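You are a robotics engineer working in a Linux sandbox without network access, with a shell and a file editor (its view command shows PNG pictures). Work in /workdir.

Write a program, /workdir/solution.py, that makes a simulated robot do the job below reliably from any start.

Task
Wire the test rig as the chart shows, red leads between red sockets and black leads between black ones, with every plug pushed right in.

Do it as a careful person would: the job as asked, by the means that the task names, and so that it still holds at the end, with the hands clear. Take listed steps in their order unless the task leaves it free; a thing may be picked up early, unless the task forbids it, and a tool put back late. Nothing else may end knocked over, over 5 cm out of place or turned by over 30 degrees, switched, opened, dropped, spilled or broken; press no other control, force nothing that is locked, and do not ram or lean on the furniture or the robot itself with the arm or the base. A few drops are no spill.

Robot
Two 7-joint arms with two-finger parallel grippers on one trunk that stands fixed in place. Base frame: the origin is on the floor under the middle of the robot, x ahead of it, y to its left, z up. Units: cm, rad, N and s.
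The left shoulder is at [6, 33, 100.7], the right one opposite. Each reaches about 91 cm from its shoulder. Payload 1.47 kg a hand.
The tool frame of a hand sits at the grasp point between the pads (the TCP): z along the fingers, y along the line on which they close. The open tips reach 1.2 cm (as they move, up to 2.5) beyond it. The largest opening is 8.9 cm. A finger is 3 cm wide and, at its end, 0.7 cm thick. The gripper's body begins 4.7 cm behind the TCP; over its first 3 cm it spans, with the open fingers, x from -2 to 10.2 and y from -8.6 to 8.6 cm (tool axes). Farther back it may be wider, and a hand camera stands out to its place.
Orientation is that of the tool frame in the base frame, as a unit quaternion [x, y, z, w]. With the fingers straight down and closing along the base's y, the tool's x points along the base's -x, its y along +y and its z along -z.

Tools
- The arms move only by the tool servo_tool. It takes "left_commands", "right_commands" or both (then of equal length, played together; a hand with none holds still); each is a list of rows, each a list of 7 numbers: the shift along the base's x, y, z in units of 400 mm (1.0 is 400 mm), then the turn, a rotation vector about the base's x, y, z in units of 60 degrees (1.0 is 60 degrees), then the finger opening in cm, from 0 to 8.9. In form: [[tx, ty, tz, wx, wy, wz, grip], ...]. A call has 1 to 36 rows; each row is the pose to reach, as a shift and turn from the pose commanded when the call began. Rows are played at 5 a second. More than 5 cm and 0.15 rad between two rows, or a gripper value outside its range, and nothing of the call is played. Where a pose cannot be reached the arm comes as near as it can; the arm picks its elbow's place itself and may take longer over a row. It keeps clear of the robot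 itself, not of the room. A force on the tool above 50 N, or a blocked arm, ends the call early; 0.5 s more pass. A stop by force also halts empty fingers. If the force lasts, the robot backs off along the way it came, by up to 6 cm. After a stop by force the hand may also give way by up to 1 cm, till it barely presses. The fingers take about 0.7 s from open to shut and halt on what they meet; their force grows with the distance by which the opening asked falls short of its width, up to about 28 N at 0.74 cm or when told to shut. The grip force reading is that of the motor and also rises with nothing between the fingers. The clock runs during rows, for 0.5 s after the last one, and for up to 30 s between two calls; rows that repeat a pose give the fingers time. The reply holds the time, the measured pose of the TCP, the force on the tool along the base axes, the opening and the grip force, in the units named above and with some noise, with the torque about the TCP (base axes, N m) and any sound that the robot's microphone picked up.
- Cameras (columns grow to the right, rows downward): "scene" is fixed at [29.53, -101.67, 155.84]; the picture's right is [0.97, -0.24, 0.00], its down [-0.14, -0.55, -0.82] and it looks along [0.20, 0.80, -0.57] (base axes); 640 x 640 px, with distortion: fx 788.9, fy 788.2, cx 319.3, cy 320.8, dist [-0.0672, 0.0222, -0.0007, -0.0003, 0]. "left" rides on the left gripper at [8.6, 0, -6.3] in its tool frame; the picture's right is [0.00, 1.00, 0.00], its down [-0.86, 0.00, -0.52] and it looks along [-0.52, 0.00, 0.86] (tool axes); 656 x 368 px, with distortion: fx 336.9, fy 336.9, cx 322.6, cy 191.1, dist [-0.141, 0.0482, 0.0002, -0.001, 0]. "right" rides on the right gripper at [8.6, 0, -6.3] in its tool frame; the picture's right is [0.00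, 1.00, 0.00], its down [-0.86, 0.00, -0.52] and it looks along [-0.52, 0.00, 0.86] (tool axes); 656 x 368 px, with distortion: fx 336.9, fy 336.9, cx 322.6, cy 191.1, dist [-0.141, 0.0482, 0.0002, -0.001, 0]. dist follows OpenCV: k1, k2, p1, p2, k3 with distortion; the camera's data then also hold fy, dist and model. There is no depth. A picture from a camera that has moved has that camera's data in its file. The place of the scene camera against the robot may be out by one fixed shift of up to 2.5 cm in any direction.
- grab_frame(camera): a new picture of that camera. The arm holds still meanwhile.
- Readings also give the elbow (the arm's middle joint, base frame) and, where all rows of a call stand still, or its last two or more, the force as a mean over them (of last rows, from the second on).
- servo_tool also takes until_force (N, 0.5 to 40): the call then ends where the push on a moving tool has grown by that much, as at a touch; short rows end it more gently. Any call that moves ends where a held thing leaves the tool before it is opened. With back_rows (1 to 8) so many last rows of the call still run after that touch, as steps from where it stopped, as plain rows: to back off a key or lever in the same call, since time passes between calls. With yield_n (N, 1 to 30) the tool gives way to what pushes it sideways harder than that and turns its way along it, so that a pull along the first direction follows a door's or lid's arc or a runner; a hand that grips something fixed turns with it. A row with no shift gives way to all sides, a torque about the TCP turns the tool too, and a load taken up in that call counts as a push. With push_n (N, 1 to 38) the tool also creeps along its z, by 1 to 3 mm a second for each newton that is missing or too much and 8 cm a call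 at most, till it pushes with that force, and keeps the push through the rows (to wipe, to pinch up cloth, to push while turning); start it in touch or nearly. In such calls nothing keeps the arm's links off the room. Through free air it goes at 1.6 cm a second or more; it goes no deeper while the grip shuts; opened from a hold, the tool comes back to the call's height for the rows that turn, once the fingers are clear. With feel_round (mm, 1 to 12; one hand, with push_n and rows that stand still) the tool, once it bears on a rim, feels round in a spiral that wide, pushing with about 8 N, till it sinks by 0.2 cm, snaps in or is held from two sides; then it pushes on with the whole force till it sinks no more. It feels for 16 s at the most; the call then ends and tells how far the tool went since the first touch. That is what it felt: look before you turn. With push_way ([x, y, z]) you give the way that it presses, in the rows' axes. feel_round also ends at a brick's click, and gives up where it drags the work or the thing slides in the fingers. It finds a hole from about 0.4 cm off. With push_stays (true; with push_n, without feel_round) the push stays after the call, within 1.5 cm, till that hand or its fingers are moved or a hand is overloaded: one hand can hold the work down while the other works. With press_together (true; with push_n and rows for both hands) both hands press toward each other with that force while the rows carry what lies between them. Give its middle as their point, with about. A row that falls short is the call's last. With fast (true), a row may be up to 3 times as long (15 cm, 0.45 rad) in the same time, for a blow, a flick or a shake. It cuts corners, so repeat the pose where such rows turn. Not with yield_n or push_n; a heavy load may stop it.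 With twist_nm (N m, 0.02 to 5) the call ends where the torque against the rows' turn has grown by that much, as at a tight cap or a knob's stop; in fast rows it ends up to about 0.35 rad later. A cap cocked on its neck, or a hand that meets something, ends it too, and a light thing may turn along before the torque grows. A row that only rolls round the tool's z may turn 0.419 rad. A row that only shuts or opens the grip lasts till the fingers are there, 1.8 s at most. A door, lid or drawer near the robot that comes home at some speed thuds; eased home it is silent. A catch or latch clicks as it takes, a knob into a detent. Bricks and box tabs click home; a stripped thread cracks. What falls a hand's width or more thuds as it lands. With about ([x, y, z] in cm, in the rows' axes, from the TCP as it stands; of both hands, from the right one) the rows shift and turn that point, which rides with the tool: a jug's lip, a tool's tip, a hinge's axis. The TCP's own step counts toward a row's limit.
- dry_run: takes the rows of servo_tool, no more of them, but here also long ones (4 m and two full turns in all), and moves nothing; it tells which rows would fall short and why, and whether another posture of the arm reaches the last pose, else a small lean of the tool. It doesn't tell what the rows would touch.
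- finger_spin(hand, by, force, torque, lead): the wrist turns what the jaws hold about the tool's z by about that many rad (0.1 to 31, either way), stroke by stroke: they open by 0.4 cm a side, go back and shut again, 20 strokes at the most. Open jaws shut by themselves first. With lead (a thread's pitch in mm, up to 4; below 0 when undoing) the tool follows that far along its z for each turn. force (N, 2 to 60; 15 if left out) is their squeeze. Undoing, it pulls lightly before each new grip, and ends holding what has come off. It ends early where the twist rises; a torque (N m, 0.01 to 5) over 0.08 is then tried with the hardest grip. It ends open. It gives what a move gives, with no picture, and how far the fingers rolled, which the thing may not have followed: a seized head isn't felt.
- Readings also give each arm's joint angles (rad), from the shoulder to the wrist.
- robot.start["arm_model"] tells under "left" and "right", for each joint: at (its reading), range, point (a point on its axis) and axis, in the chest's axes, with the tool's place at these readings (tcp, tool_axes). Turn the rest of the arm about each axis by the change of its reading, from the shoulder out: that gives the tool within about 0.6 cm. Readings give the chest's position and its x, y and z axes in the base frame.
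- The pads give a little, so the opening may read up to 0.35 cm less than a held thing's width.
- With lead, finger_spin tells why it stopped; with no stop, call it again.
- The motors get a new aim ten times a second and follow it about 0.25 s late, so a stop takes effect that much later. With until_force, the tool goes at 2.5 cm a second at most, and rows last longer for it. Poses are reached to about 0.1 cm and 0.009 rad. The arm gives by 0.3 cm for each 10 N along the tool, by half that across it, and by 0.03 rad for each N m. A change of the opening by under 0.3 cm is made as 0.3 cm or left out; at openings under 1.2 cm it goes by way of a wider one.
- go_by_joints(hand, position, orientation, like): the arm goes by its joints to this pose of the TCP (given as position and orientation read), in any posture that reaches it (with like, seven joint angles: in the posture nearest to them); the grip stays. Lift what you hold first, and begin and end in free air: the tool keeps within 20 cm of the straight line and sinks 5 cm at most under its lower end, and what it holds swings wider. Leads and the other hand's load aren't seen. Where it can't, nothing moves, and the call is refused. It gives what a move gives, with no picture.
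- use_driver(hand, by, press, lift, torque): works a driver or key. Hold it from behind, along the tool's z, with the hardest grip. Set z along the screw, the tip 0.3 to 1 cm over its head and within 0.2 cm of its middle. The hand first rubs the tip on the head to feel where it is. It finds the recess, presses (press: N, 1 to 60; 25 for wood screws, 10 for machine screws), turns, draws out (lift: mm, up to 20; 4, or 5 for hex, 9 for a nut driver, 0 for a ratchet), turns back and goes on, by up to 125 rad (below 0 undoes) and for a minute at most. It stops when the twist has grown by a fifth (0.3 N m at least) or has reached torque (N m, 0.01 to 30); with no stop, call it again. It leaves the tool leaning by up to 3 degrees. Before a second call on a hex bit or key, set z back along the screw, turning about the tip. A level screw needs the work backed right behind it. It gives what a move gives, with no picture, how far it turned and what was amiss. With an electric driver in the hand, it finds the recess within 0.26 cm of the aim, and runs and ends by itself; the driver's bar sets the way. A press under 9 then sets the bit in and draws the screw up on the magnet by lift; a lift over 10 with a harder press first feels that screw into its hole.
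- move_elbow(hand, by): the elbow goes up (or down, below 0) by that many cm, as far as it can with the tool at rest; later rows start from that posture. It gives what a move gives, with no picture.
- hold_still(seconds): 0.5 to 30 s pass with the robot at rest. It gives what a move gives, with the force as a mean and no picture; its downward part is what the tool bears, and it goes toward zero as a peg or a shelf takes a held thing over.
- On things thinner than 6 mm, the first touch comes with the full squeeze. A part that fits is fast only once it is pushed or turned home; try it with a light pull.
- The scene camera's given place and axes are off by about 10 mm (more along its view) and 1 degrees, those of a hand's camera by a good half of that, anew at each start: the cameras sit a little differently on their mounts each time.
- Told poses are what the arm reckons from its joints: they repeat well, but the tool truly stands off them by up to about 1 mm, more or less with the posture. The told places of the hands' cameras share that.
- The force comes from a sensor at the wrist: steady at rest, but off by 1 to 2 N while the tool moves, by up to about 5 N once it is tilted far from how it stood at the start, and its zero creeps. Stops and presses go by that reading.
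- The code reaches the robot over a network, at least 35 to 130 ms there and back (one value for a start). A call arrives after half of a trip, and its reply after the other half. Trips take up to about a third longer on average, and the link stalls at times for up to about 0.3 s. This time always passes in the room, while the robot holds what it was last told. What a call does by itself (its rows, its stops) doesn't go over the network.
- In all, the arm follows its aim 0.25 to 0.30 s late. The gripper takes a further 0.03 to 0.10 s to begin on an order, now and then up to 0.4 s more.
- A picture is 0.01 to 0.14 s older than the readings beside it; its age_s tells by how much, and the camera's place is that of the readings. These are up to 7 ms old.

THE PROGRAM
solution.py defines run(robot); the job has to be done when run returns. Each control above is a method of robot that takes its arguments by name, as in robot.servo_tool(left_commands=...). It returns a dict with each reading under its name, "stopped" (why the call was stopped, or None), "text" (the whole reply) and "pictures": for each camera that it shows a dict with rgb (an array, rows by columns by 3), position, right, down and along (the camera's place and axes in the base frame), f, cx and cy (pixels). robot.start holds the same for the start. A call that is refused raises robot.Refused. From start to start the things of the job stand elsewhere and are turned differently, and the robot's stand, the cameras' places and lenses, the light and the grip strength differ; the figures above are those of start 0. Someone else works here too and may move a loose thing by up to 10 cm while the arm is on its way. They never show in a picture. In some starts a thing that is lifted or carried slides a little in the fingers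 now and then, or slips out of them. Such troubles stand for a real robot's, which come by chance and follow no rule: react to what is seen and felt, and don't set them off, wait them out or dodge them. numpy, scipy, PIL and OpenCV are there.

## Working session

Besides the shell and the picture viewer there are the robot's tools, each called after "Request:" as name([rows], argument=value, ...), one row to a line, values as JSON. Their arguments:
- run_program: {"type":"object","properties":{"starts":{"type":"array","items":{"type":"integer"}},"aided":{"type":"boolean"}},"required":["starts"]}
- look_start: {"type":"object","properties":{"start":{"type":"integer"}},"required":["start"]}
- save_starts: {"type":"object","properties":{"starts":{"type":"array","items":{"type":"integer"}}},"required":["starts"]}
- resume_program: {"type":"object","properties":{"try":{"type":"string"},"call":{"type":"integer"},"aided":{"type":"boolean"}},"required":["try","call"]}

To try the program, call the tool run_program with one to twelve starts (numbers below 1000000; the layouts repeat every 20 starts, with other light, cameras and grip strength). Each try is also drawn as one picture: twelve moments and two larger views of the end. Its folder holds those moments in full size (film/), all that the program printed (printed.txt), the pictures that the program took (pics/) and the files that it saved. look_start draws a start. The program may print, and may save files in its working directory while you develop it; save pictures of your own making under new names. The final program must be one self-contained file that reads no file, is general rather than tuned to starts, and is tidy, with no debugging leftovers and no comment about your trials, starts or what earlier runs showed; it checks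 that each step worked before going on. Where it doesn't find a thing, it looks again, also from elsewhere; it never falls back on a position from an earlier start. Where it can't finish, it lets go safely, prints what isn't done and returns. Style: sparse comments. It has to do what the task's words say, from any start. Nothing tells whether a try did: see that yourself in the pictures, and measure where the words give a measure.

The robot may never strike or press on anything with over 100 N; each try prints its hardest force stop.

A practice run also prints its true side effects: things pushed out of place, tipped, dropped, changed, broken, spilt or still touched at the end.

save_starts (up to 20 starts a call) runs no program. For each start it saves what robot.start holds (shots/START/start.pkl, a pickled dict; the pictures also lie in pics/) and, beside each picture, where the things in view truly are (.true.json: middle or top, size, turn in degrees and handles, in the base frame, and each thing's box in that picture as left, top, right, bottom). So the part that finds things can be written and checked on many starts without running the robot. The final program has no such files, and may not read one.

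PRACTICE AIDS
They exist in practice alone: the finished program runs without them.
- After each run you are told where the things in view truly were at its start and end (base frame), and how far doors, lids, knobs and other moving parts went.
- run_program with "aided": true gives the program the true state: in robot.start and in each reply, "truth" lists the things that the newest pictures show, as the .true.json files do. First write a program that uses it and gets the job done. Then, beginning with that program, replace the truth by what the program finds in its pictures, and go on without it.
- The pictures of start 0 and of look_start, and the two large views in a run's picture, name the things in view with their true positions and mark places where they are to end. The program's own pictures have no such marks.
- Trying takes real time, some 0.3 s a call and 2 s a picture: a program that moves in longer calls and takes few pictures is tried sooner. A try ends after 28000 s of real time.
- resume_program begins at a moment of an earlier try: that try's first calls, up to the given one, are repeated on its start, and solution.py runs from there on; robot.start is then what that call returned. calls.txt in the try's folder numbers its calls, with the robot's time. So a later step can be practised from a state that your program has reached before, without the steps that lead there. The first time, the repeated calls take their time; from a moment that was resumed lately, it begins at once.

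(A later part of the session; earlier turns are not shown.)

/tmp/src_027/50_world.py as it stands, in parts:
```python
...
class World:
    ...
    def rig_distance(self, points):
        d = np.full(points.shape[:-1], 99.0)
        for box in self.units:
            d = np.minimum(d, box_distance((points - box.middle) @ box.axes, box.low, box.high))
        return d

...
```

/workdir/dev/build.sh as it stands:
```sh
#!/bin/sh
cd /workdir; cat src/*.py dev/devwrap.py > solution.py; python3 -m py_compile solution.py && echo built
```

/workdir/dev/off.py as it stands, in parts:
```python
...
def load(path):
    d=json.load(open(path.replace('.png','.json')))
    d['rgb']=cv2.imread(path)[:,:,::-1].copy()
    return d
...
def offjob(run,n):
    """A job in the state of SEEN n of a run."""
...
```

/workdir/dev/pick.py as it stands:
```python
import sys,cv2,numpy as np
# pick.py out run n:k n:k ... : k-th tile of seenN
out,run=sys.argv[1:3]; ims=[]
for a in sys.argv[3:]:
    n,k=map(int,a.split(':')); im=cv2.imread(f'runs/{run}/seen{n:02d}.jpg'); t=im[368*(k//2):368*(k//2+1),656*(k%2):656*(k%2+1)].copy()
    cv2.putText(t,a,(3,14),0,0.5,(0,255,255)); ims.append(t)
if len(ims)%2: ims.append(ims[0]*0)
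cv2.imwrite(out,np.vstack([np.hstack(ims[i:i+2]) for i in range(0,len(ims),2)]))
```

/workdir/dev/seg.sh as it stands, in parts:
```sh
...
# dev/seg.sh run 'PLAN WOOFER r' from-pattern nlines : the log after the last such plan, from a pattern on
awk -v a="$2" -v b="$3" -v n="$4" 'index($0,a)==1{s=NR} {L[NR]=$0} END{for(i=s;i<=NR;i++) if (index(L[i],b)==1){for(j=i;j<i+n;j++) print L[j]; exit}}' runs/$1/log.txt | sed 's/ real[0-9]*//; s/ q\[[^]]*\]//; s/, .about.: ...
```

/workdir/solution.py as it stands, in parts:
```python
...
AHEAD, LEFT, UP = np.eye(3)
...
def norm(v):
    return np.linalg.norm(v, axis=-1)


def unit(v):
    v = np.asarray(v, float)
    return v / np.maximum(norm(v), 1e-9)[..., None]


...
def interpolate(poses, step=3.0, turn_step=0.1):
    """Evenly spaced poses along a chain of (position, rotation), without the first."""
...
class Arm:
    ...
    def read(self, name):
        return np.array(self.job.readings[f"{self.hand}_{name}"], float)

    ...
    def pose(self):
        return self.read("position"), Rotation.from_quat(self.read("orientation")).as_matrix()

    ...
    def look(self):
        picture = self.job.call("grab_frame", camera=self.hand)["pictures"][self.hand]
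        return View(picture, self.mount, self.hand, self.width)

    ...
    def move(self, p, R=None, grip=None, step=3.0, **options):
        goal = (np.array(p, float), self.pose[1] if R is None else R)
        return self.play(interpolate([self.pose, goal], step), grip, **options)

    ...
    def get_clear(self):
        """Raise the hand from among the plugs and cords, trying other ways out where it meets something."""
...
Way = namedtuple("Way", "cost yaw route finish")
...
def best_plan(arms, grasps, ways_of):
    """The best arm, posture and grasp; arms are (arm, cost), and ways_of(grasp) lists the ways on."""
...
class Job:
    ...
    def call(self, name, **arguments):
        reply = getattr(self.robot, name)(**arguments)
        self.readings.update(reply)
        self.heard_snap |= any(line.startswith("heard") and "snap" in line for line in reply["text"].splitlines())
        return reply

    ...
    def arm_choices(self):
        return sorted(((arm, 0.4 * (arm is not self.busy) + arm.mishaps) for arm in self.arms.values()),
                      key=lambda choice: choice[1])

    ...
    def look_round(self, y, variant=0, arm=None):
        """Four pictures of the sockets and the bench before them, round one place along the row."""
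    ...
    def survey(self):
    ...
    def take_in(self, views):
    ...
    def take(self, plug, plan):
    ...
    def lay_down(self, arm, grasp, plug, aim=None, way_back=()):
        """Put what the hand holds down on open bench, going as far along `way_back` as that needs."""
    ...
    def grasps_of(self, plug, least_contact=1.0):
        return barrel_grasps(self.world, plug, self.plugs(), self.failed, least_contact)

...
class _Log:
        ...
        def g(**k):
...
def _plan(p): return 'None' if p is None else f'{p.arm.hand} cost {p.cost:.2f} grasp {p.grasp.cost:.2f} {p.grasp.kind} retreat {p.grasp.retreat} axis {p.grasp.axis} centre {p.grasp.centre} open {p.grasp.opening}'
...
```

Request:
run_program(starts=[16,36,56,76], aided=true)

```text
start 16: the program ran to its end; ended at 140 s after 76 calls; force stops 0; side effects: none; picture: runs/031_start16/film.png
truly, at the start (base frame, cm): red test lead middle [47.7, 23.9, 74.3]; red banana plug middle [46.0, 36.4, 74.6], turned 84.0 degrees; red banana plug middle [50.2, 36.2, 74.6], turned 176.0 degrees; black test lead middle [55.4, 36.3, 74.3]; black banana plug middle [48.6, 47.0, 74.6], turned -158.0 degrees; black banana plug middle [52.5, 48.6, 74.6], turned -157.0 degrees; red test lead middle [50.8, 5.7, 74.3]; red banana plug middle [48.0, 18.5, 74.6], turned 178.0 degrees; red banana plug middle [52.4, 17.7, 74.6], turned -171.0 degrees; black test lead middle [50.4, -1.5, 74.4]; black banana plug middle [41.7, 7.9, 74.6], turned 34.0 degrees; black banana plug middle [45.4, 10.0, 74.7], turned 23.0 degrees; red test lead middle [36.0, -30.5, 74.0]; red banana plug middle [40.3, -18.6, 74.6], turned -31.0 degrees; red banana plug middle [43.9, -20.8, 74.6], turned -30.0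 degrees; black test lead middle [52.9, -24.8, 74.3]
truly, at the end (base frame, cm): red test lead middle [47.0, 24.1, 74.3]; red banana plug middle [45.8, 36.4, 74.6], turned 0.0 degrees; red banana plug middle [47.2, 36.6, 74.6], turned -175.0 degrees; black test lead middle [49.0, 38.3, 74.6]; black banana plug middle [39.1, 49.6, 74.7], turned -5.0 degrees; black banana plug middle [52.5, 48.6, 74.7], turned 159.0 degrees; red test lead middle [50.9, 5.8, 74.3]; red banana plug middle [48.7, 18.6, 74.7], turned -21.0 degrees; red banana plug middle [52.4, 17.7, 74.6], turned -171.0 degrees; black test lead middle [50.4, -1.4, 74.4]; black banana plug middle [41.7, 7.9, 74.6], turned 34.0 degrees; black banana plug middle [45.4, 10.0, 74.7], turned 29.0 degrees; red test lead middle [36.0, -30.5, 74.0]; red banana plug middle [40.3, -18.6, 74.6], turned -31.0 degrees; red banana plug middle [43.9, -20.8, 74.6], turned -30.0 degrees; black test lead middle [52.9, -24.8, 74.3]
EXP 0 ('outer', 'barrel', [(42, 44), (35, 44)]) []
left cost 2.28 grasp 1.86 barrel retreat [-0. -0.  1.] axis [-1.    0.    0.09] centre [-0.52 -0.    2.25] open 3.0
[42.02 44.   78.19] 1.28 0.6 0.4 0.5 0.6 0.5 1.0 1.8 2.9 [ 2.  -2.  -0.6] []
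[35.   44.03 78.21] 1.28 4.0 4.6 4.3 1.5 4.0 5.1 5.2 5.6 [ 4.9 -2.6 -0.4] []
 pushes 0 shifts 0 strokes 0 leant 0 troubles 0

start 36: the program crashed; ended at 61 s after 23 calls; force stops 0; side effects: none; picture: runs/031_start36/film.png
truly, at the start (base frame, cm): red test lead middle [47.6, 23.9, 74.3]; red banana plug middle [46.0, 36.4, 74.6], turned 84.0 degrees; red banana plug middle [50.2, 36.3, 74.6], turned 176.0 degrees; black test lead middle [55.3, 36.3, 74.3]; black banana plug middle [48.6, 47.0, 74.6], turned -158.0 degrees; black banana plug middle [52.5, 48.6, 74.6], turned -157.0 degrees; red test lead middle [50.8, 5.7, 74.3]; red banana plug middle [48.0, 18.5, 74.6], turned 178.0 degrees; red banana plug middle [52.4, 17.8, 74.6], turned -171.0 degrees; black test lead middle [50.4, -1.4, 74.4]; black banana plug middle [41.7, 7.9, 74.6], turned 35.0 degrees; black banana plug middle [45.4, 10.1, 74.7], turned 23.0 degrees; red test lead middle [36.0, -30.5, 74.0]; red banana plug middle [40.3, -18.6, 74.6], turned -30.0 degrees; red banana plug middle [43.9, -20.8, 74.6], turned -30.0 degrees; black test lead middle [52.9, -24.8, 74.3]
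truly, at the end (base frame, cm): red test lead middle [47.6, 23.9, 74.3]; red banana plug middle [46.0, 36.4, 74.6], turned 84.0 degrees; red banana plug middle [50.2, 36.3, 74.6], turned 176.0 degrees; black test lead middle [55.3, 36.3, 74.3]; black banana plug middle [48.6, 47.0, 74.6], turned -158.0 degrees; black banana plug middle [52.5, 48.6, 74.6], turned -157.0 degrees; red test lead middle [50.8, 5.7, 74.3]; red banana plug middle [48.0, 18.5, 74.6], turned 178.0 degrees; red banana plug middle [52.4, 17.8, 74.6], turned -171.0 degrees; black test lead middle [50.4, -1.4, 74.4]; black banana plug middle [41.7, 7.9, 74.6], turned 35.0 degrees; black banana plug middle [45.4, 10.1, 74.7], turned 23.0 degrees; red test lead middle [36.0, -30.5, 74.0]; red banana plug middle [40.3, -18.6, 74.6], turned -30.0 degrees; red banana plug middle [43.9, -20.8, 74.6], turned -30.0 degrees; black test lead middle [52.9, -24.8, 74.3]
EXP 1 ('outer', 'cord', [(47, 30), (40, 27)]) []
None
 pushes 0 shifts 0 strokes 0 leant 0 troubles 0
Traceback (most recent call last):
  File "solution.py", line 2212, in run
    _run(_Log(robot))
    ~~~~^^^^^^^^^^^^^
  File "solution.py", line 2236, in _run
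    job.take(plug, plan); a = plan.arm
    ~~~~~~~~^^^^^^^^^^^^
  File "solution.py", line 1773, in take
    arm, grasp = self.use(plan.arm), plan.grasp
                          ^^^^^^^^
AttributeError: 'NoneType' object has no attribute 'arm'

start 56: the program crashed; ended at 59 s after 22 calls; force stops 0; side effects: none; picture: runs/031_start56/film.png
truly, at the start (base frame, cm): red test lead middle [47.7, 23.9, 74.3]; red banana plug middle [46.0, 36.4, 74.6], turned 84.0 degrees; red banana plug middle [50.2, 36.2, 74.6], turned 176.0 degrees; black test lead middle [55.4, 36.3, 74.3]; black banana plug middle [48.6, 47.0, 74.6], turned -158.0 degrees; black banana plug middle [52.5, 48.6, 74.6], turned -157.0 degrees; red test lead middle [50.8, 5.7, 74.3]; red banana plug middle [48.0, 18.5, 74.6], turned 178.0 degrees; red banana plug middle [52.4, 17.7, 74.6], turned -171.0 degrees; black test lead middle [50.4, -1.5, 74.4]; black banana plug middle [41.7, 7.9, 74.6], turned 34.0 degrees; black banana plug middle [45.4, 10.0, 74.7], turned 23.0 degrees; red test lead middle [36.0, -30.5, 74.0]; red banana plug middle [40.3, -18.6, 74.6], turned -31.0 degrees; red banana plug middle [43.9, -20.8, 74.6], turned -30.0 degrees; black test lead middle [52.9, -24.8, 74.3]
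truly, at the end (base frame, cm): red test lead middle [47.7, 23.9, 74.3]; red banana plug middle [46.0, 36.4, 74.6], turned 84.0 degrees; red banana plug middle [50.2, 36.2, 74.6], turned 176.0 degrees; black test lead middle [55.4, 36.3, 74.3]; black banana plug middle [48.6, 47.0, 74.6], turned -158.0 degrees; black banana plug middle [52.5, 48.6, 74.6], turned -157.0 degrees; red test lead middle [50.8, 5.7, 74.3]; red banana plug middle [48.0, 18.5, 74.6], turned 178.0 degrees; red banana plug middle [52.4, 17.7, 74.6], turned -171.0 degrees; black test lead middle [50.4, -1.5, 74.4]; black banana plug middle [41.7, 7.9, 74.6], turned 34.0 degrees; black banana plug middle [45.4, 10.0, 74.7], turned 23.0 degrees; red test lead middle [36.0, -30.5, 74.0]; red banana plug middle [40.3, -18.6, 74.6], turned -31.0 degrees; red banana plug middle [43.9, -20.8, 74.6], turned -30.0 degrees; black test lead middle [52.9, -24.8, 74.3]
EXP 2 ('inner', 'ends', [(46, 42), (40, 36), (36, 30)]) []
None
 pushes 0 shifts 0 strokes 0 leant 0 troubles 0
Traceback (most recent call last):
  File "solution.py", line 2212, in run
    _run(_Log(robot))
    ~~~~^^^^^^^^^^^^^
  File "solution.py", line 2236, in _run
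    job.take(plug, plan); a = plan.arm
    ~~~~~~~~^^^^^^^^^^^^
  File "solution.py", line 1773, in take
    arm, grasp = self.use(plan.arm), plan.grasp
                          ^^^^^^^^
AttributeError: 'NoneType' object has no attribute 'arm'

start 76: the program ran to its end; ended at 144 s after 91 calls; force stops 0; side effects: none; picture: runs/031_start76/film.png
truly, at the start (base frame, cm): red test lead middle [47.6, 23.9, 74.3]; red banana plug middle [46.0, 36.4, 74.6], turned 84.0 degrees; red banana plug middle [50.2, 36.3, 74.6], turned 176.0 degrees; black test lead middle [55.3, 36.3, 74.3]; black banana plug middle [48.6, 47.0, 74.6], turned -158.0 degrees; black banana plug middle [52.5, 48.6, 74.6], turned -157.0 degrees; red test lead middle [50.8, 5.7, 74.3]; red banana plug middle [48.0, 18.5, 74.6], turned 178.0 degrees; red banana plug middle [52.4, 17.8, 74.6], turned -171.0 degrees; black test lead middle [50.4, -1.4, 74.4]; black banana plug middle [41.7, 7.9, 74.6], turned 35.0 degrees; black banana plug middle [45.4, 10.1, 74.7], turned 23.0 degrees; red test lead middle [36.0, -30.5, 74.0]; red banana plug middle [40.3, -18.6, 74.6], turned -30.0 degrees; red banana plug middle [43.9, -20.8, 74.6], turned -30.0 degrees; black test lead middle [52.9, -24.8, 74.3]
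truly, at the end (base frame, cm): red test lead middle [47.6, 23.9, 74.3]; red banana plug middle [46.0, 36.4, 74.6], turned 175.0 degrees; red banana plug middle [49.3, 36.2, 74.7], turned 1.0 degrees; black test lead middle [50.8, 28.3, 74.4]; black banana plug middle [50.2, 43.9, 74.7], turned 179.0 degrees; black banana plug middle [43.2, 23.5, 74.7], turned -5.0 degrees; red test lead middle [50.8, 5.6, 74.3]; red banana plug middle [48.2, 18.3, 74.7], turned 178.0 degrees; red banana plug middle [52.4, 17.8, 74.6], turned -171.0 degrees; black test lead middle [50.4, -1.4, 74.4]; black banana plug middle [41.7, 7.9, 74.6], turned 35.0 degrees; black banana plug middle [45.4, 10.1, 74.7], turned 21.0 degrees; red test lead middle [36.0, -30.5, 74.0]; red banana plug middle [40.3, -18.6, 74.6], turned -30.0 degrees; red banana plug middle [43.9, -20.8, 74.6], turned -30.0 degrees; black test lead middle [52.9, -24.8, 74.3]
EXP 3 ('inner', 'barrel', [(47, 38), (45, 28), (42, 20)]) []
left cost 6.86 grasp 6.02 barrel retreat [-0.17 -0.05  0.98] axis [-1.   -0.    0.02] centre [-0.5  -0.    2.34] open 1.9
[47.05 37.99 78.21] 1.24 4.1 4.0 3.7 3.8 3.5 3.3 3.4 3.2 3.0 3.1 2.9 3.2 [1.  3.  0.6] []
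[44.92 28.08 78.21] 1.24 3.5 3.9 3.5 3.8 4.3 4.3 5.1 5.8 6.5 7.0 7.5 [4.3 6.1 0.1] []
[41.98 19.98 78.28] 1.24 8.1 13.7 11.4 11.8 12.1 14.0 12.8 14.3 13.2 [ 7.2 11.1 -0.3] []
 pushes 0 shifts 0 strokes 0 leant 0 troubles 0
```

```bash
cd /workdir; python3 dev/pick.py v/a.png 031_start16 2:0 2:1 2:2 2:3; python3 dev/pick.py v/b.png 031_start76 2:0 2:1 2:2 2:3; python3 -c "
import cv2,numpy as np
cv2.imwrite('v/a.png',np.vstack([cv2.imread('v/a.png'),cv2.imread('v/b.png')]))"; grep -n 'TRACK' runs/031_start{16,76}/log.txt; grep '#' runs/031_start76/log.txt | sed -n 28,75p | cut -c1-130 | awk '{print $1,$2,$4,$(NF-9),$0}' | grep -o '^#[0-9]*\|p\[[^]]*\]\|F\[[^]]*\]' | paste - - - | head -50
```

```text
runs/031_start16/log.txt:100:TRACK OUT 0.93 -0.00 [-4.05  2.25  0.  ] -0.282 MOVED
runs/031_start76/log.txt:116:TRACK OUT 0.88 0.04 [-3.3  -3.15  0.  ] -0.024 MOVED
#28	p[68.25, 33.13, 117.25]	F[0.0, 0.6, 0.0]
#29	p[61.48, 40.4, 93.91]	F[0.0, -0.1, 0.0]
#30	p[50.52, 47.1, 87.84]	F[0.2, -0.2, 0.0]awk: cmd. line:1: (FILENAME=- FNR=4) fatal: attempt to access field -5
```

View /workdir/v/a.png

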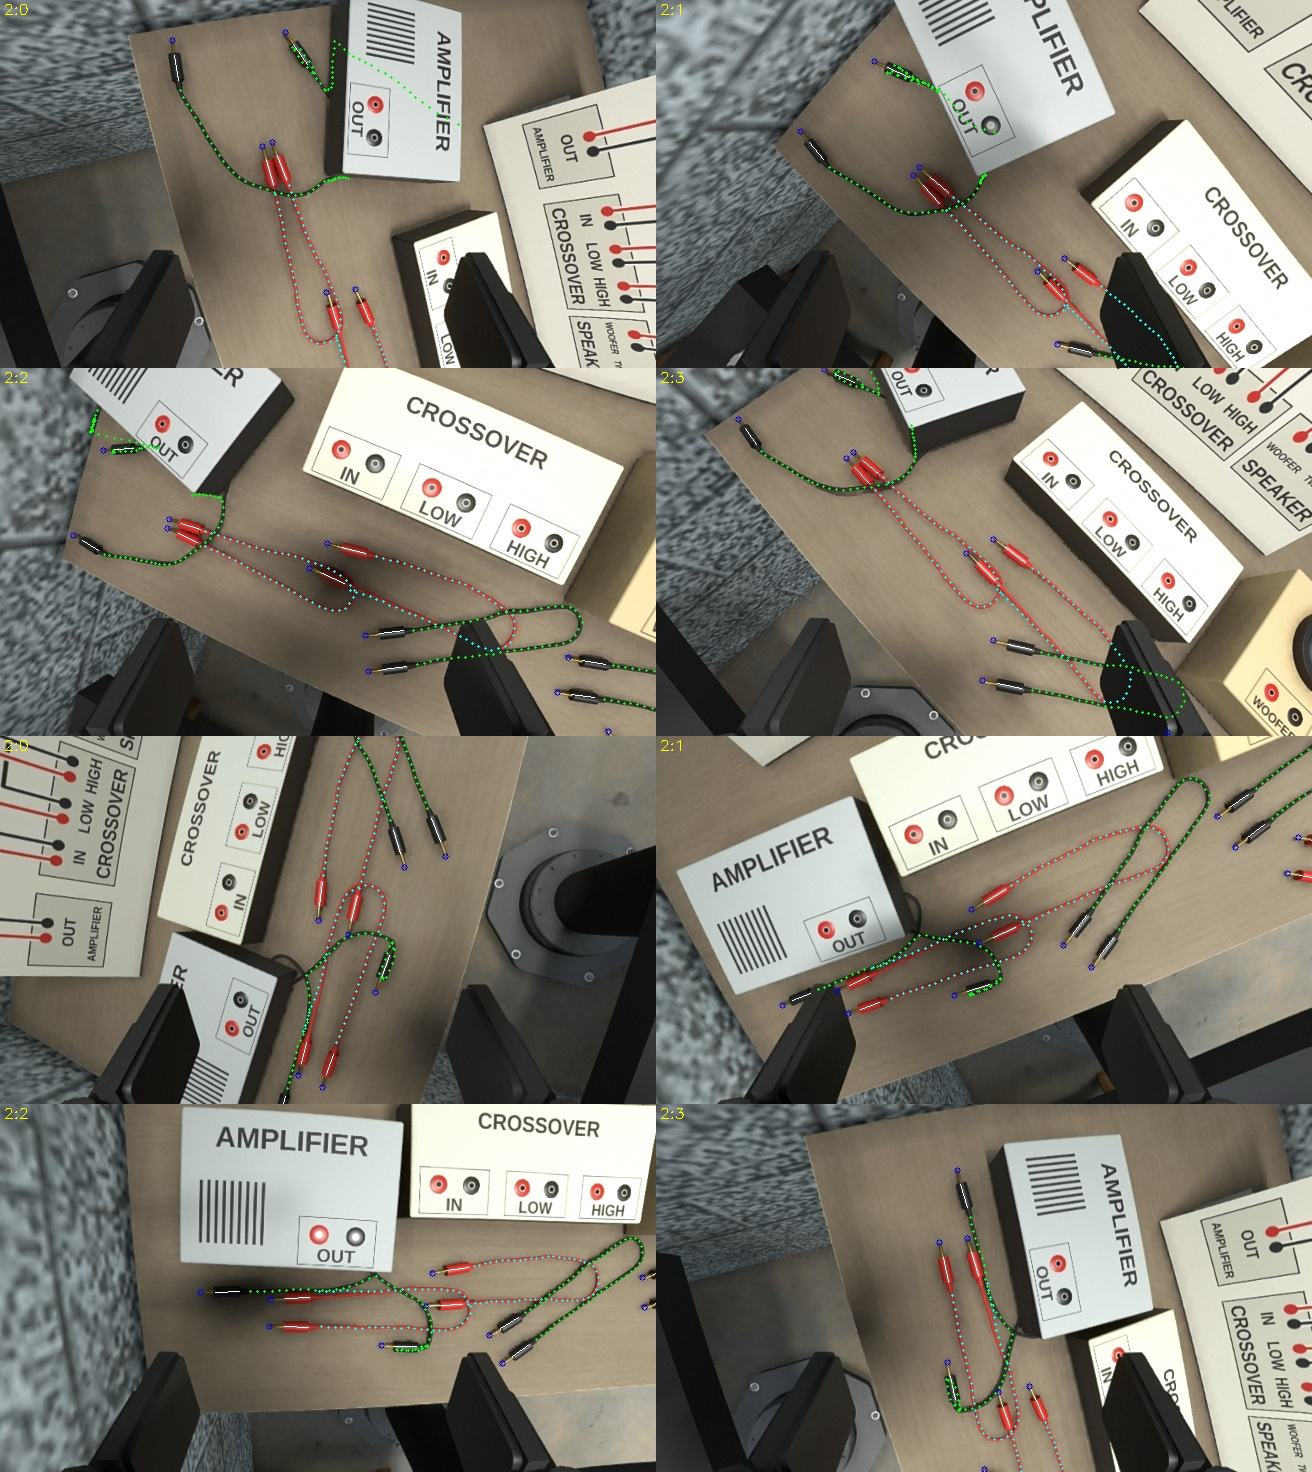

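```bash
cd /workdir; cat > dev/probe_tug.py <<'E'
def _run(robot):
    job = Job(robot); w = job.world; job.survey()
    k = int(np.argmin(np.abs(np.array([653.5, 577.2, 595.5, 788.9]) - robot.start['pictures']['scene']['f'])))
    P = lambda *a: (print(*a), print(*a, file=_sys.stderr))
    L = job.leads['black'].loose
    inner, outer = (min(L, key=lambda p: norm(p.centre[:2] - c)) for c in ([52.7, 48.3], [48.8, 46.8]))
    plug, way, r0, r1 = EXPS[k]; way = unit(way); C = np.array([56.5, 29.5, 74.0])
    plug = dict(inner=inner, outer=outer)[plug]
    P('EXP', k, EXPS[k])
    grasps = job.grasps_of(plug, 0.6)[:4]
    plan = best_plan(job.arm_choices(), grasps, lambda g: [Way(0, 0, [(g.p + 2 * g.retreat, g.R)], [(C + r * way + 2 * UP, g.R) for r in (r0, r1)])])
    P(_plan(plan))
    job.take(plug, plan); a = plan.arm
    a.move(a.pose[0] + 2.5 * UP + [0, -1.5, 0]); job.call('hold_still', seconds=0.6); f0 = a.read('contact_force'); P(f0)
    for r in (r0, (r0 + r1) / 2, r1):
        p, R = a.pose; goal = C + r * way + 2 * UP
        out = []
        for q, _ in interpolate([(p, R), (goal, R)], 1.0):
            s = a.move(q, step=0.5, until_force=12); f = a.read('contact_force') - f0
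            out.append(f'{norm(f):.1f}' + ('!' if s else ''))
            if norm(f) > 16 or a.width < 0.1: break
        P(a.pose[0], a.width, ' '.join(out), f); robot.grab_frame(camera='scene'); a.look()
    job.lay_down(a, plan.grasp, plug); a.get_clear(); job.take_in(job.look_round(33))
    P([l for l in open('log.txt') if l.startswith('TRACK')])
_verdict = lambda robot: ''
EXPS = [('inner', (-0.3, -0.25, 0.92), 11, 31), ('outer', (-0.35, -0.1, 0.93), 20, 38), ('outer', (-0.62, -0.1, 0.78), 20, 38), ('inner', (-0.5, -0.4, 0.77), 11, 31)]
E
sh dev/build.sh; cat dev/probe_tug.py >> solution.py
```

```text
built
```

Request:
run_program(starts=[16,36,56,76], aided=true)

```text
start 16: the program ran to its end; ended at 167 s after 103 calls; force stops 0; side effects: none; picture: runs/032_start16/film.png
truly, at the start (base frame, cm): red test lead middle [47.7, 23.9, 74.3]; red banana plug middle [46.0, 36.4, 74.6], turned 84.0 degrees; red banana plug middle [50.2, 36.2, 74.6], turned 176.0 degrees; black test lead middle [55.4, 36.3, 74.3]; black banana plug middle [48.6, 47.0, 74.6], turned -158.0 degrees; black banana plug middle [52.5, 48.6, 74.6], turned -157.0 degrees; red test lead middle [50.8, 5.7, 74.3]; red banana plug middle [48.0, 18.5, 74.6], turned 178.0 degrees; red banana plug middle [52.4, 17.7, 74.6], turned -171.0 degrees; black test lead middle [50.4, -1.5, 74.4]; black banana plug middle [41.7, 7.9, 74.6], turned 34.0 degrees; black banana plug middle [45.4, 10.0, 74.7], turned 23.0 degrees; red test lead middle [36.0, -30.5, 74.0]; red banana plug middle [40.3, -18.6, 74.6], turned -31.0 degrees; red banana plug middle [43.9, -20.8, 74.6], turned -30.0 degrees; black test lead middle [52.9, -24.8, 74.3]
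truly, at the end (base frame, cm): red test lead middle [48.0, 23.8, 74.3]; red banana plug middle [46.0, 36.4, 74.6], turned -1.0 degrees; red banana plug middle [50.0, 36.1, 74.6], turned -174.0 degrees; black test lead middle [48.0, 26.6, 76.1]; black banana plug middle [48.8, 39.3, 74.7], turned 5.0 degrees; black banana plug middle [39.1, 27.2, 75.2], turned 82.0 degrees; red test lead middle [50.8, 5.7, 74.3]; red banana plug middle [48.0, 18.5, 74.7], turned -178.0 degrees; red banana plug middle [52.4, 17.7, 74.7], turned -171.0 degrees; black test lead middle [50.4, -1.5, 74.4]; black banana plug middle [41.7, 7.9, 74.6], turned 34.0 degrees; black banana plug middle [45.4, 10.0, 74.7], turned 23.0 degrees; red test lead middle [36.0, -30.5, 74.0]; red banana plug middle [40.3, -18.6, 74.6], turned -31.0 degrees; red banana plug middle [43.9, -20.8, 74.6], turned -30.0 degrees; black test lead middle [52.9, -24.8, 74.3]
EXP 0 ('inner', (-0.3, -0.25, 0.92), 11, 31)
left cost 5.12 grasp 4.39 barrel retreat [-0.17 -0.07  0.98] axis [-1.   -0.    0.02] centre [-0.5  -0.    2.34] open 1.9
[-0.8  1.   1. ]
[53.27 26.66 86.17] 1.23 0.3 0.5 0.9 0.8 0.8 1.0 1.3 1.5 1.6 2.3 2.3 2.3 3.2 5.4 3.2 3.4 3.7 5.9 5.0 6.0 4.8 [ 1.8  2.  -4. ]
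[50.22 24.21 95.39] 1.23 5.7 7.4 10.6 9.4 10.0 4.2 5.2 8.7 9.4 10.0 [ 3.8  1.5 -9.1]
[ 47.17  21.78 104.58] 1.23 10.3 10.2 10.6 9.4 1.3 1.3 1.0 1.3 1.3 1.4 [ 0.7 -1.  -0.7]
['TRACK OUT 0.90 0.27 [ 0.45 -0.45  0.  ] 0.042 MOVED\n']
 pushes 0 shifts 0 strokes 0 leant 0 troubles 0

start 36: the program ran to its end; ended at 156 s after 104 calls; force stops 0; side effects: none; picture: runs/032_start36/film.png
truly, at the start (base frame, cm): red test lead middle [47.6, 23.9, 74.3]; red banana plug middle [46.0, 36.4, 74.6], turned 84.0 degrees; red banana plug middle [50.2, 36.3, 74.6], turned 176.0 degrees; black test lead middle [55.3, 36.3, 74.3]; black banana plug middle [48.6, 47.0, 74.6], turned -158.0 degrees; black banana plug middle [52.5, 48.6, 74.6], turned -157.0 degrees; red test lead middle [50.8, 5.7, 74.3]; red banana plug middle [48.0, 18.5, 74.6], turned 178.0 degrees; red banana plug middle [52.4, 17.8, 74.6], turned -171.0 degrees; black test lead middle [50.4, -1.4, 74.4]; black banana plug middle [41.7, 7.9, 74.6], turned 35.0 degrees; black banana plug middle [45.4, 10.1, 74.7], turned 23.0 degrees; red test lead middle [36.0, -30.5, 74.0]; red banana plug middle [40.3, -18.6, 74.6], turned -30.0 degrees; red banana plug middle [43.9, -20.8, 74.6], turned -30.0 degrees; black test lead middle [52.9, -24.8, 74.3]
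truly, at the end (base frame, cm): red test lead middle [47.6, 23.6, 74.3]; red banana plug middle [46.0, 36.4, 74.6], turned 174.0 degrees; red banana plug middle [49.2, 35.7, 74.7], turned 138.0 degrees; black test lead middle [52.7, 34.8, 79.6]; black banana plug middle [49.4, 31.1, 75.2], turned 10.0 degrees; black banana plug middle [50.5, 38.4, 75.2], turned -167.0 degrees; red test lead middle [50.8, 5.7, 74.3]; red banana plug middle [48.0, 18.5, 74.7], turned 12.0 degrees; red banana plug middle [52.4, 17.8, 74.6], turned -171.0 degrees; black test lead middle [50.4, -1.4, 74.4]; black banana plug middle [41.7, 7.9, 74.6], turned 35.0 degrees; black banana plug middle [45.4, 10.1, 74.7], turned 23.0 degrees; red test lead middle [36.0, -30.5, 74.0]; red banana plug middle [40.3, -18.6, 74.6], turned -30.0 degrees; red banana plug middle [43.9, -20.8, 74.6], turned -30.0 degrees; black test lead middle [52.9, -24.8, 74.3]
EXP 1 ('outer', (-0.35, -0.1, 0.93), 20, 38)
left cost 2.20 grasp 1.86 barrel retreat [ 0.01 -0.02  1.  ] axis [-1.    0.    0.09] centre [-0.52 -0.    2.25] open 3.0
[-0.6  0.5 -0.1]
[49.52 27.47 94.58] 1.27 0.5 0.2 0.2 0.3 0.2 0.1 0.1 0.3 0.1 0.4 0.4 0.4 0.3 0.4 0.2 0.4 0.3 0.4 0.2 0.6 0.2 0.5 0.7 1.4 [ 0.8  0.3 -1.1]
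[ 46.39  26.63 102.93] 1.27 4.1 6.0 6.9 6.5 6.5 6.3 8.5 8.6 7.8 9.2 [ 2.3  2.7 -8.5]
[ 43.13  25.72 111.43] 1.27 9.2 9.4 9.3 9.7 9.9 9.8 10.5 9.9 9.1 9.0 [ 2.1  2.6 -8.4]
['TRACK OUT 0.87 -0.00 [-4.95  2.4   0.  ] -0.324 MOVED\n']
 pushes 0 shifts 0 strokes 0 leant 0 troubles 0

start 56: the program ran to its end; ended at 172 s after 103 calls; force stops 0; side effects: none; picture: runs/032_start56/film.png
truly, at the start (base frame, cm): red test lead middle [47.7, 23.9, 74.3]; red banana plug middle [46.0, 36.4, 74.6], turned 84.0 degrees; red banana plug middle [50.2, 36.2, 74.6], turned 176.0 degrees; black test lead middle [55.4, 36.3, 74.3]; black banana plug middle [48.6, 47.0, 74.6], turned -158.0 degrees; black banana plug middle [52.5, 48.6, 74.6], turned -157.0 degrees; red test lead middle [50.8, 5.7, 74.3]; red banana plug middle [48.0, 18.5, 74.6], turned 178.0 degrees; red banana plug middle [52.4, 17.7, 74.6], turned -171.0 degrees; black test lead middle [50.4, -1.5, 74.4]; black banana plug middle [41.7, 7.9, 74.6], turned 34.0 degrees; black banana plug middle [45.4, 10.0, 74.7], turned 23.0 degrees; red test lead middle [36.0, -30.5, 74.0]; red banana plug middle [40.3, -18.6, 74.6], turned -31.0 degrees; red banana plug middle [43.9, -20.8, 74.6], turned -30.0 degrees; black test lead middle [52.9, -24.8, 74.3]
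truly, at the end (base frame, cm): red test lead middle [48.2, 24.3, 74.3]; red banana plug middle [46.0, 36.5, 74.7], turned -2.0 degrees; red banana plug middle [48.4, 36.7, 74.7], turned 11.0 degrees; black test lead middle [46.9, 28.6, 76.3]; black banana plug middle [40.4, 22.9, 74.7], turned 19.0 degrees; black banana plug middle [51.3, 44.8, 75.1], turned 158.0 degrees; red test lead middle [50.8, 5.7, 74.3]; red banana plug middle [48.0, 18.5, 74.6], turned 32.0 degrees; red banana plug middle [52.4, 17.7, 74.6], turned -171.0 degrees; black test lead middle [50.4, -1.5, 74.4]; black banana plug middle [41.7, 7.9, 74.6], turned 34.0 degrees; black banana plug middle [45.4, 10.0, 74.7], turned 23.0 degrees; red test lead middle [36.0, -30.5, 74.0]; red banana plug middle [40.3, -18.6, 74.6], turned -31.0 degrees; red banana plug middle [43.9, -20.8, 74.6], turned -30.0 degrees; black test lead middle [52.9, -24.8, 74.3]
EXP 2 ('outer', (-0.62, -0.1, 0.78), 20, 38)
left cost 3.99 grasp 3.32 barrel retreat [-0.16 -0.08  0.98] axis [-1.    0.    0.02] centre [-0.5  -0.    2.34] open 2.4
[ 0.   0.2 -0.2]
[44.09 27.47 91.59] 1.24 0.3 0.2 0.1 0.2 0.2 0.2 0.2 0.2 0.4 0.0 0.1 0.1 0.1 0.4 0.2 0.2 0.2 0.2 0.2 0.5 0.9 1.9 [ 1.2  0.4 -1.4]
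[38.6  26.62 98.53] 1.24 4.5 5.2 4.9 5.5 6.2 6.6 6.9 7.2 7.5 [ 3.1  2.5 -6.4]
[ 32.95  25.79 105.54] 1.24 8.0 7.7 3.7 5.0 6.2 8.4 9.7 11.5 11.8 12.6 [  5.6   2.7 -11. ]
['TRACK OUT 0.89 0.02 [-6.9  2.7  0. ] -0.456 MOVED\n']
 pushes 0 shifts 0 strokes 0 leant 0 troubles 0

start 76: the program crashed; ended at 30 s after 22 calls; force stops 0; side effects: none; picture: runs/032_start76/film.png
truly, at the start (base frame, cm): red test lead middle [47.6, 23.9, 74.3]; red banana plug middle [46.0, 36.4, 74.6], turned 84.0 degrees; red banana plug middle [50.2, 36.3, 74.6], turned 176.0 degrees; black test lead middle [55.3, 36.3, 74.3]; black banana plug middle [48.6, 47.0, 74.6], turned -158.0 degrees; black banana plug middle [52.5, 48.6, 74.6], turned -157.0 degrees; red test lead middle [50.8, 5.7, 74.3]; red banana plug middle [48.0, 18.5, 74.6], turned 178.0 degrees; red banana plug middle [52.4, 17.8, 74.6], turned -171.0 degrees; black test lead middle [50.4, -1.4, 74.4]; black banana plug middle [41.7, 7.9, 74.6], turned 35.0 degrees; black banana plug middle [45.4, 10.1, 74.7], turned 23.0 degrees; red test lead middle [36.0, -30.5, 74.0]; red banana plug middle [40.3, -18.6, 74.6], turned -30.0 degrees; red banana plug middle [43.9, -20.8, 74.6], turned -30.0 degrees; black test lead middle [52.9, -24.8, 74.3]
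truly, at the end (base frame, cm): red test lead middle [47.6, 23.9, 74.3]; red banana plug middle [46.0, 36.4, 74.6], turned 84.0 degrees; red banana plug middle [50.2, 36.3, 74.6], turned 176.0 degrees; black test lead middle [55.3, 36.3, 74.3]; black banana plug middle [48.6, 47.0, 74.6], turned -158.0 degrees; black banana plug middle [52.5, 48.6, 74.6], turned -157.0 degrees; red test lead middle [50.8, 5.7, 74.3]; red banana plug middle [48.0, 18.5, 74.6], turned 178.0 degrees; red banana plug middle [52.4, 17.8, 74.6], turned -171.0 degrees; black test lead middle [50.4, -1.4, 74.4]; black banana plug middle [41.7, 7.9, 74.6], turned 35.0 degrees; black banana plug middle [45.4, 10.1, 74.7], turned 23.0 degrees; red test lead middle [36.0, -30.5, 74.0]; red banana plug middle [40.3, -18.6, 74.6], turned -30.0 degrees; red banana plug middle [43.9, -20.8, 74.6], turned -30.0 degrees; black test lead middle [52.9, -24.8, 74.3]
EXP 3 ('inner', (-0.5, -0.4, 0.77), 11, 31)
None
 pushes 0 shifts 0 strokes 0 leant 0 troubles 0
Traceback (most recent call last):
  File "solution.py", line 2212, in run
    _run(_Log(robot))
    ~~~~^^^^^^^^^^^^^
  File "solution.py", line 2229, in _run
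    job.take(plug, plan); a = plan.arm
    ~~~~~~~~^^^^^^^^^^^^
  File "solution.py", line 1773, in take
    arm, grasp = self.use(plan.arm), plan.grasp
                          ^^^^^^^^
AttributeError: 'NoneType' object has no attribute 'arm'
```

```bash
cd /workdir; python3 - <<'E'
import cv2,glob,numpy as np
rows=[]
for s in (16,36,56):
    fs=sorted(glob.glob(f'runs/032_start{s}/pics/*scene.png'))[-3:]
    import json
    ims=[]
    for f in fs:
        d=json.load(open(f.replace('.png','.json')))
        P=np.array([55,33,80.])-d['position']; z=P@d['along']; u=d['cx']+d['f']*(P@d['right'])/z; v=d['cy']+d['f']*(P@d['down'])/z
        r=int(22*d['f']/z); im=cv2.imread(f); im=cv2.copyMakeBorder(im,200,200,200,200,0)
        ims.append(cv2.resize(im[int(v)+200-r:int(v)+200+r,int(u)+200-r:int(u)+200+r],(368,368),interpolation=cv2.INTER_CUBIC))
    im=cv2.imread(f'runs/032_start{s}/seen02.jpg'); ims.append(im[368:736,:500])
    rows.append(np.hstack(ims))
cv2.imwrite('v/a.png',np.vstack(rows))
E
```

```text
(no output)
```

View /workdir/v/a.png

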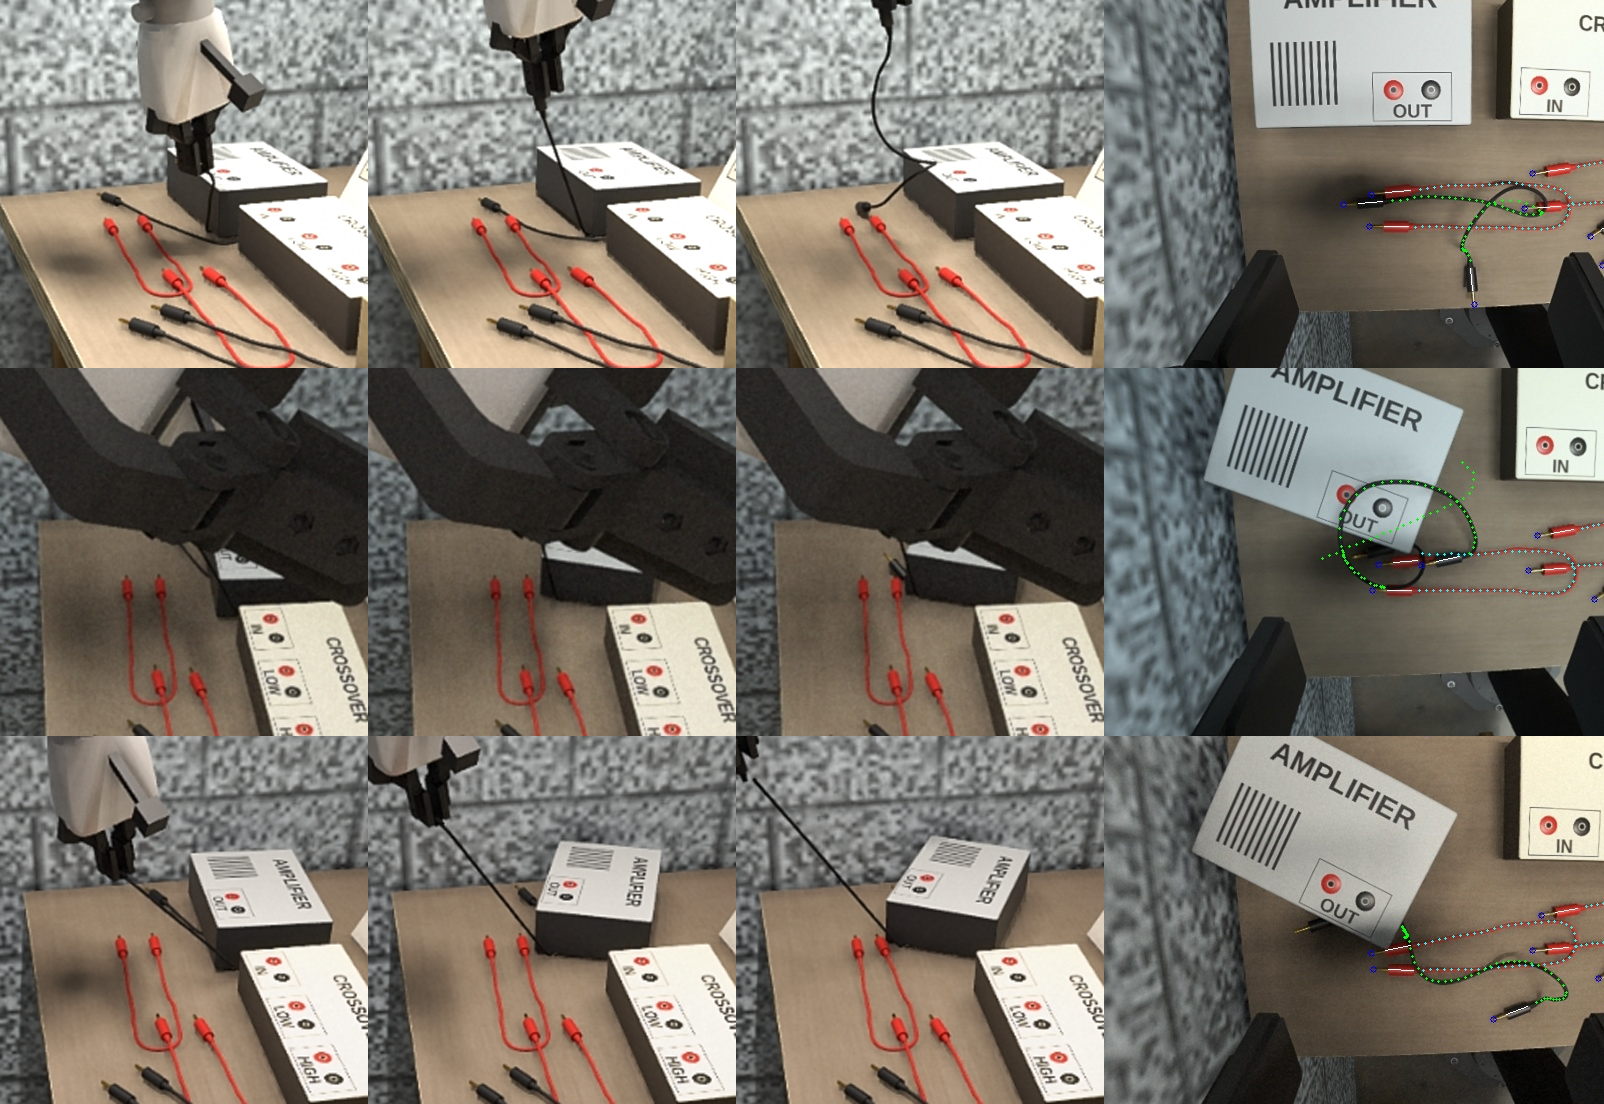

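```bash
cd /workdir; cat > /tmp/c1.py <<'E'
exec(open('/workdir/dev/off.py').read())
import re
def vec(l,k): return np.array(eval(re.search(k+r'(\[[^]]*\])',l).group(1)))
for run in sorted(glob.glob('runs/02[67]_*'))+sorted(glob.glob('runs/016_*')):
    L=open(run+'/log.txt').read().splitlines(); seen=0
    for i,l in enumerate(L):
        if l.startswith('SEEN'): seen=int(l.split()[1])
        if l.startswith('PLAN'): i0=i
        if 'could not be carried' in l:
            js=[j for j in range(i0,i) if L[j].startswith('  #') and 'stopped' in L[j] and 'until_force\': 5' in L[j]]
            if not js: print(run,'?',l[:90]); continue
            j=js[0]; p,F=vec(L[j],' p'),vec(L[j],' F')
            k=j+1
            while not (L[k].startswith('  #') and ' F[' in L[k]): k+=1
            F0=vec(L[k],' F'); d=F-F0
            try: job,st=offjob(run,seen)
            except Exception as e: continue
            w=job.world
            hit=p+d*(w.bench-p[2])/min(d[2],-1e-3); 
            print(run[5:],L[j].split()[0],L[i0].split()[1],'p',p,'d',d,'back %.1f'%norm(vec(L[k],' p')-p),'hit',hit[:2].round(0),'rig %.1f'%w.rig_distance(hit+UP*3))
E
export OMP_NUM_THREADS=1 OPENBLAS_NUM_THREADS=1; python3 /tmp/c1.py 2>&1 | cut -c1-170
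```

```text
026_start105 #305 TWEETER p [ 41.01 -36.02  88.64] d [0.1 0.1 0.7] back 2.0 hit [1506. 1429.] rig 99.0
026_start117 #731 OUT p [51.61 26.16 79.13] d [-0.1  0.3  0.2] back 1.5 hit [-451. 1533.] rig 99.0
026_start117 #761 OUT p [45.68 26.12 77.26] d [ 0.4 -0.3  0.1] back 1.5 hit [1306. -919.] rig 99.0
027_start114 #421 OUT p [46.83 33.84 87.39] d [-0.1 -0.5  0.3] back 1.2 hit [-1288. -6641.] rig 99.0
027_start136 #671 OUT p [52.24 47.06 79.1 ] d [ 0.4 -0.2 -1. ] back 1.7 hit [54. 46.] rig 2.6
027_start136 #716 OUT p [53.57 34.3  87.21] d [-1.5  1.  -3. ] back 1.7 hit [47. 39.] rig 9.4
027_start136 #814 OUT p [42.41 28.49 84.18] d [ 2.3  2.3 -2.9] back 1.8 hit [50. 37.] rig 2.0
027_start136 #850 OUT p [41.66 27.29 81.51] d [ 2.4  1.9 -1.6] back 1.8 hit [53. 36.] rig -0.4
027_start136 #883 OUT p [41.48 27.7  81.14] d [ 1.5  1.6 -1.5] back 1.5 hit [49. 35.] rig 3.3
027_start136 #917 OUT p [40.33 27.86 81.27] d [ 1.1  0.9 -1.2] back 1.0 hit [47. 33.] rig 4.9
027_start136 #950 OUT p [40.81 29.42 82.28] d [ 2.2  1.7 -1.7] back 2.0 hit [51. 38.] rig 1.4
027_start136 #983 OUT p [41.36 25.93 81.57] d [ 1.7  1.2 -1.4] back 1.8 hit [50. 32.] rig 2.3
027_start136 #1016 OUT p [41.43 27.14 82.43] d [ 1.3  1.  -0.8] back 1.8 hit [55. 38.] rig -2.1
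016_start103 #94 HIGH p [52.39  7.91 87.43] d [ 0.3 -0.1  0.7] back 0.1 hit [ 4057. -1327.] rig 99.0
016_start113 #310 TWEETER p [ 35.65 -38.3   88.79] d [-0.4 -1.2  1.4] back 1.9 hit [ -5815. -17591.] rig 99.0
016_start113 #372 TWEETER p [ 37.71 -41.56  88.86] d [-0.4 -1.5  0.9] back 2.1 hit [ -5841. -22088.] rig 99.0
```

```bash
cd /workdir; f(){ awk -v a=$2 -v b=$3 '/^  #[0-9]/{n=substr($1,2)+0} n>=a&&n<=b' runs/$1/log.txt | sed 's/ real[0-9]*//; s/ q\[[^]]*\]//' | cut -c1-190; }; f 026_start105 302 307; echo; f 026_start117 728 733; echo; f 027_start114 418 423; echo; f 027_start136 668 676; echo;  f 027_start136 712 718
```

```text
  #302 servo right n6 {'until_force': 5.0} t678.4 p[39.21, -3.69, 88.68] F[0.2, 0.1, 0.1] w1.18   
  #303 servo right n6 {'until_force': 5.0} t681.0 p[39.4, -8.77, 88.71] F[0.4, 0.5, -0.1] w1.18   
  #304 servo right n5 {'until_force': 5.0} t683.8 p[39.78, -13.85, 88.8] F[0.5, 0.2, -0.3] w1.18   
  #305 servo right n16 {'until_force': 5.0} t693.7 p[41.01, -36.02, 88.64] F[1.1, 3.8, -0.8] w1.18  stopped in row 16 (right hand): the force on the tool changed by as much as was asked; the
  #306 dry ok
LAY [ 38.18 -10.44  77.66]
  #307 servo right n2 {'until_force': 6} t695.4 p[40.95, -36.01, 90.6] F[1.0, 3.7, -1.5] w1.18   

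  #728 servo left n1  t1529.8 p[52.01, 26.33, 77.11] F[-0.5, -0.3, 0.5] w1.87   
  #729 servo left n1  t1531.0 p[52.01, 26.35, 77.18] F[0.1, 0.4, 1.7] w1.21   
WAY 2.17 0.87 5
  #730 dry ok
  #731 servo left n2 {'until_force': 5.0} t1533.0 p[51.61, 26.16, 79.13] F[-0.4, -0.1, -0.3] w0.32  stopped in row 2 (left hand): the force on the tool changed by as much as was asked; the c
  #732 dry ok
LAY [45.67 24.67 78.2 ]
  #733 servo left n1 {'until_force': 6} t1534.6 p[51.43, 25.98, 80.57] F[-0.3, -0.4, -0.5] w0.32   

  #418 dry ok
  #419 servo left n3 {'until_force': 5.0} t958.5 p[44.51, 33.5, 79.91] F[-0.1, -0.2, -1.1] w1.28   
  #420 servo left n5 {'until_force': 5.0} t962.1 p[44.43, 33.47, 87.37] F[0.2, -0.3, -1.2] w1.28   
  #421 servo left n7 {'until_force': 5.0} t963.8 p[46.83, 33.84, 87.39] F[-0.1, -0.7, -0.5] w0.0  stopped in row 3 (left hand): the held thing left the tool; the commanded pose is now the me
  #422 servo left n4 {'until_force': 5.0} t965.3 p[45.6, 33.65, 87.39] F[0.0, -0.2, -0.8] w0.0   
  #423 servo left n1  t966.5 p[45.6, 33.65, 87.39] F[0.1, -0.1, -0.6] w3.0   
OUT-IN, red: a plug could not be carried to its socket (stopped in row 3 (left hand): the held thing left the tool; the commanded pose is now the measured one)

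  #668 servo left n1  t1464.9 p[52.57, 47.5, 76.94] F[0.4, 0.2, 0.1] w1.84   
  #669 servo left n1  t1465.9 p[52.57, 47.49, 77.04] F[0.4, 0.1, -0.1] w1.24   
WAY 4.66 1.01 6
  #670 dry ok
  #671 servo left n2 {'until_force': 5.0} t1467.9 p[52.24, 47.06, 79.1] F[2.0, -2.7, -1.4] w1.24  stopped in row 2 (left hand): the force on the tool changed by as much as was asked; the com
  #672 servo left n4 {'until_force': 5.0} t1469.3 p[52.51, 47.56, 77.53] F[1.6, -2.5, -0.4] w1.24   
  #673 dry ok
LAY [43.6  36.98 78.08]
  #674 servo left n2 {'until_force': 6} t1471.0 p[52.29, 47.28, 78.86] F[2.9, -4.3, -1.8] w1.24   
  #675 servo left n9 {'until_force': 6} t1476.6 p[45.01, 38.69, 79.15] F[3.9, -0.4, -1.2] w1.24  stopped in row 9 (left hand): the force on the tool changed by as much as was asked; the comm
  #676 servo left n4 {'until_force': 6} t1478.0 p[46.07, 40.37, 79.01] F[0.5, 0.3, -0.3] w1.24   

  #712 servo left n6 {'until_force': 5.0} t1547.2 p[48.8, 45.31, 87.18] F[2.6, -2.7, -6.5] w1.2   
  #713 servo left n6 {'until_force': 5.0} t1549.0 p[49.83, 43.12, 87.52] F[0.3, 0.2, -0.9] w1.2   
  #714 servo left n5 {'until_force': 5.0} t1550.5 p[50.8, 40.92, 87.39] F[0.3, -0.2, -0.6] w1.2   
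  #715 servo left n5 {'until_force': 5.0} t1552.2 p[51.81, 38.58, 87.44] F[0.1, -0.1, -0.4] w1.2   
  #716 servo left n6 {'until_force': 5.0} t1555.0 p[53.57, 34.3, 87.21] F[-1.1, 1.1, -3.7] w1.2  stopped in row 6 (left hand): the force on the tool changed by as much as was asked; the comm
  #717 servo left n4 {'until_force': 5.0} t1556.4 p[53.05, 35.94, 87.5] F[0.4, 0.1, -0.7] w1.2   
  #718 dry ok
LAY [49.49 25.43 77.94]
```

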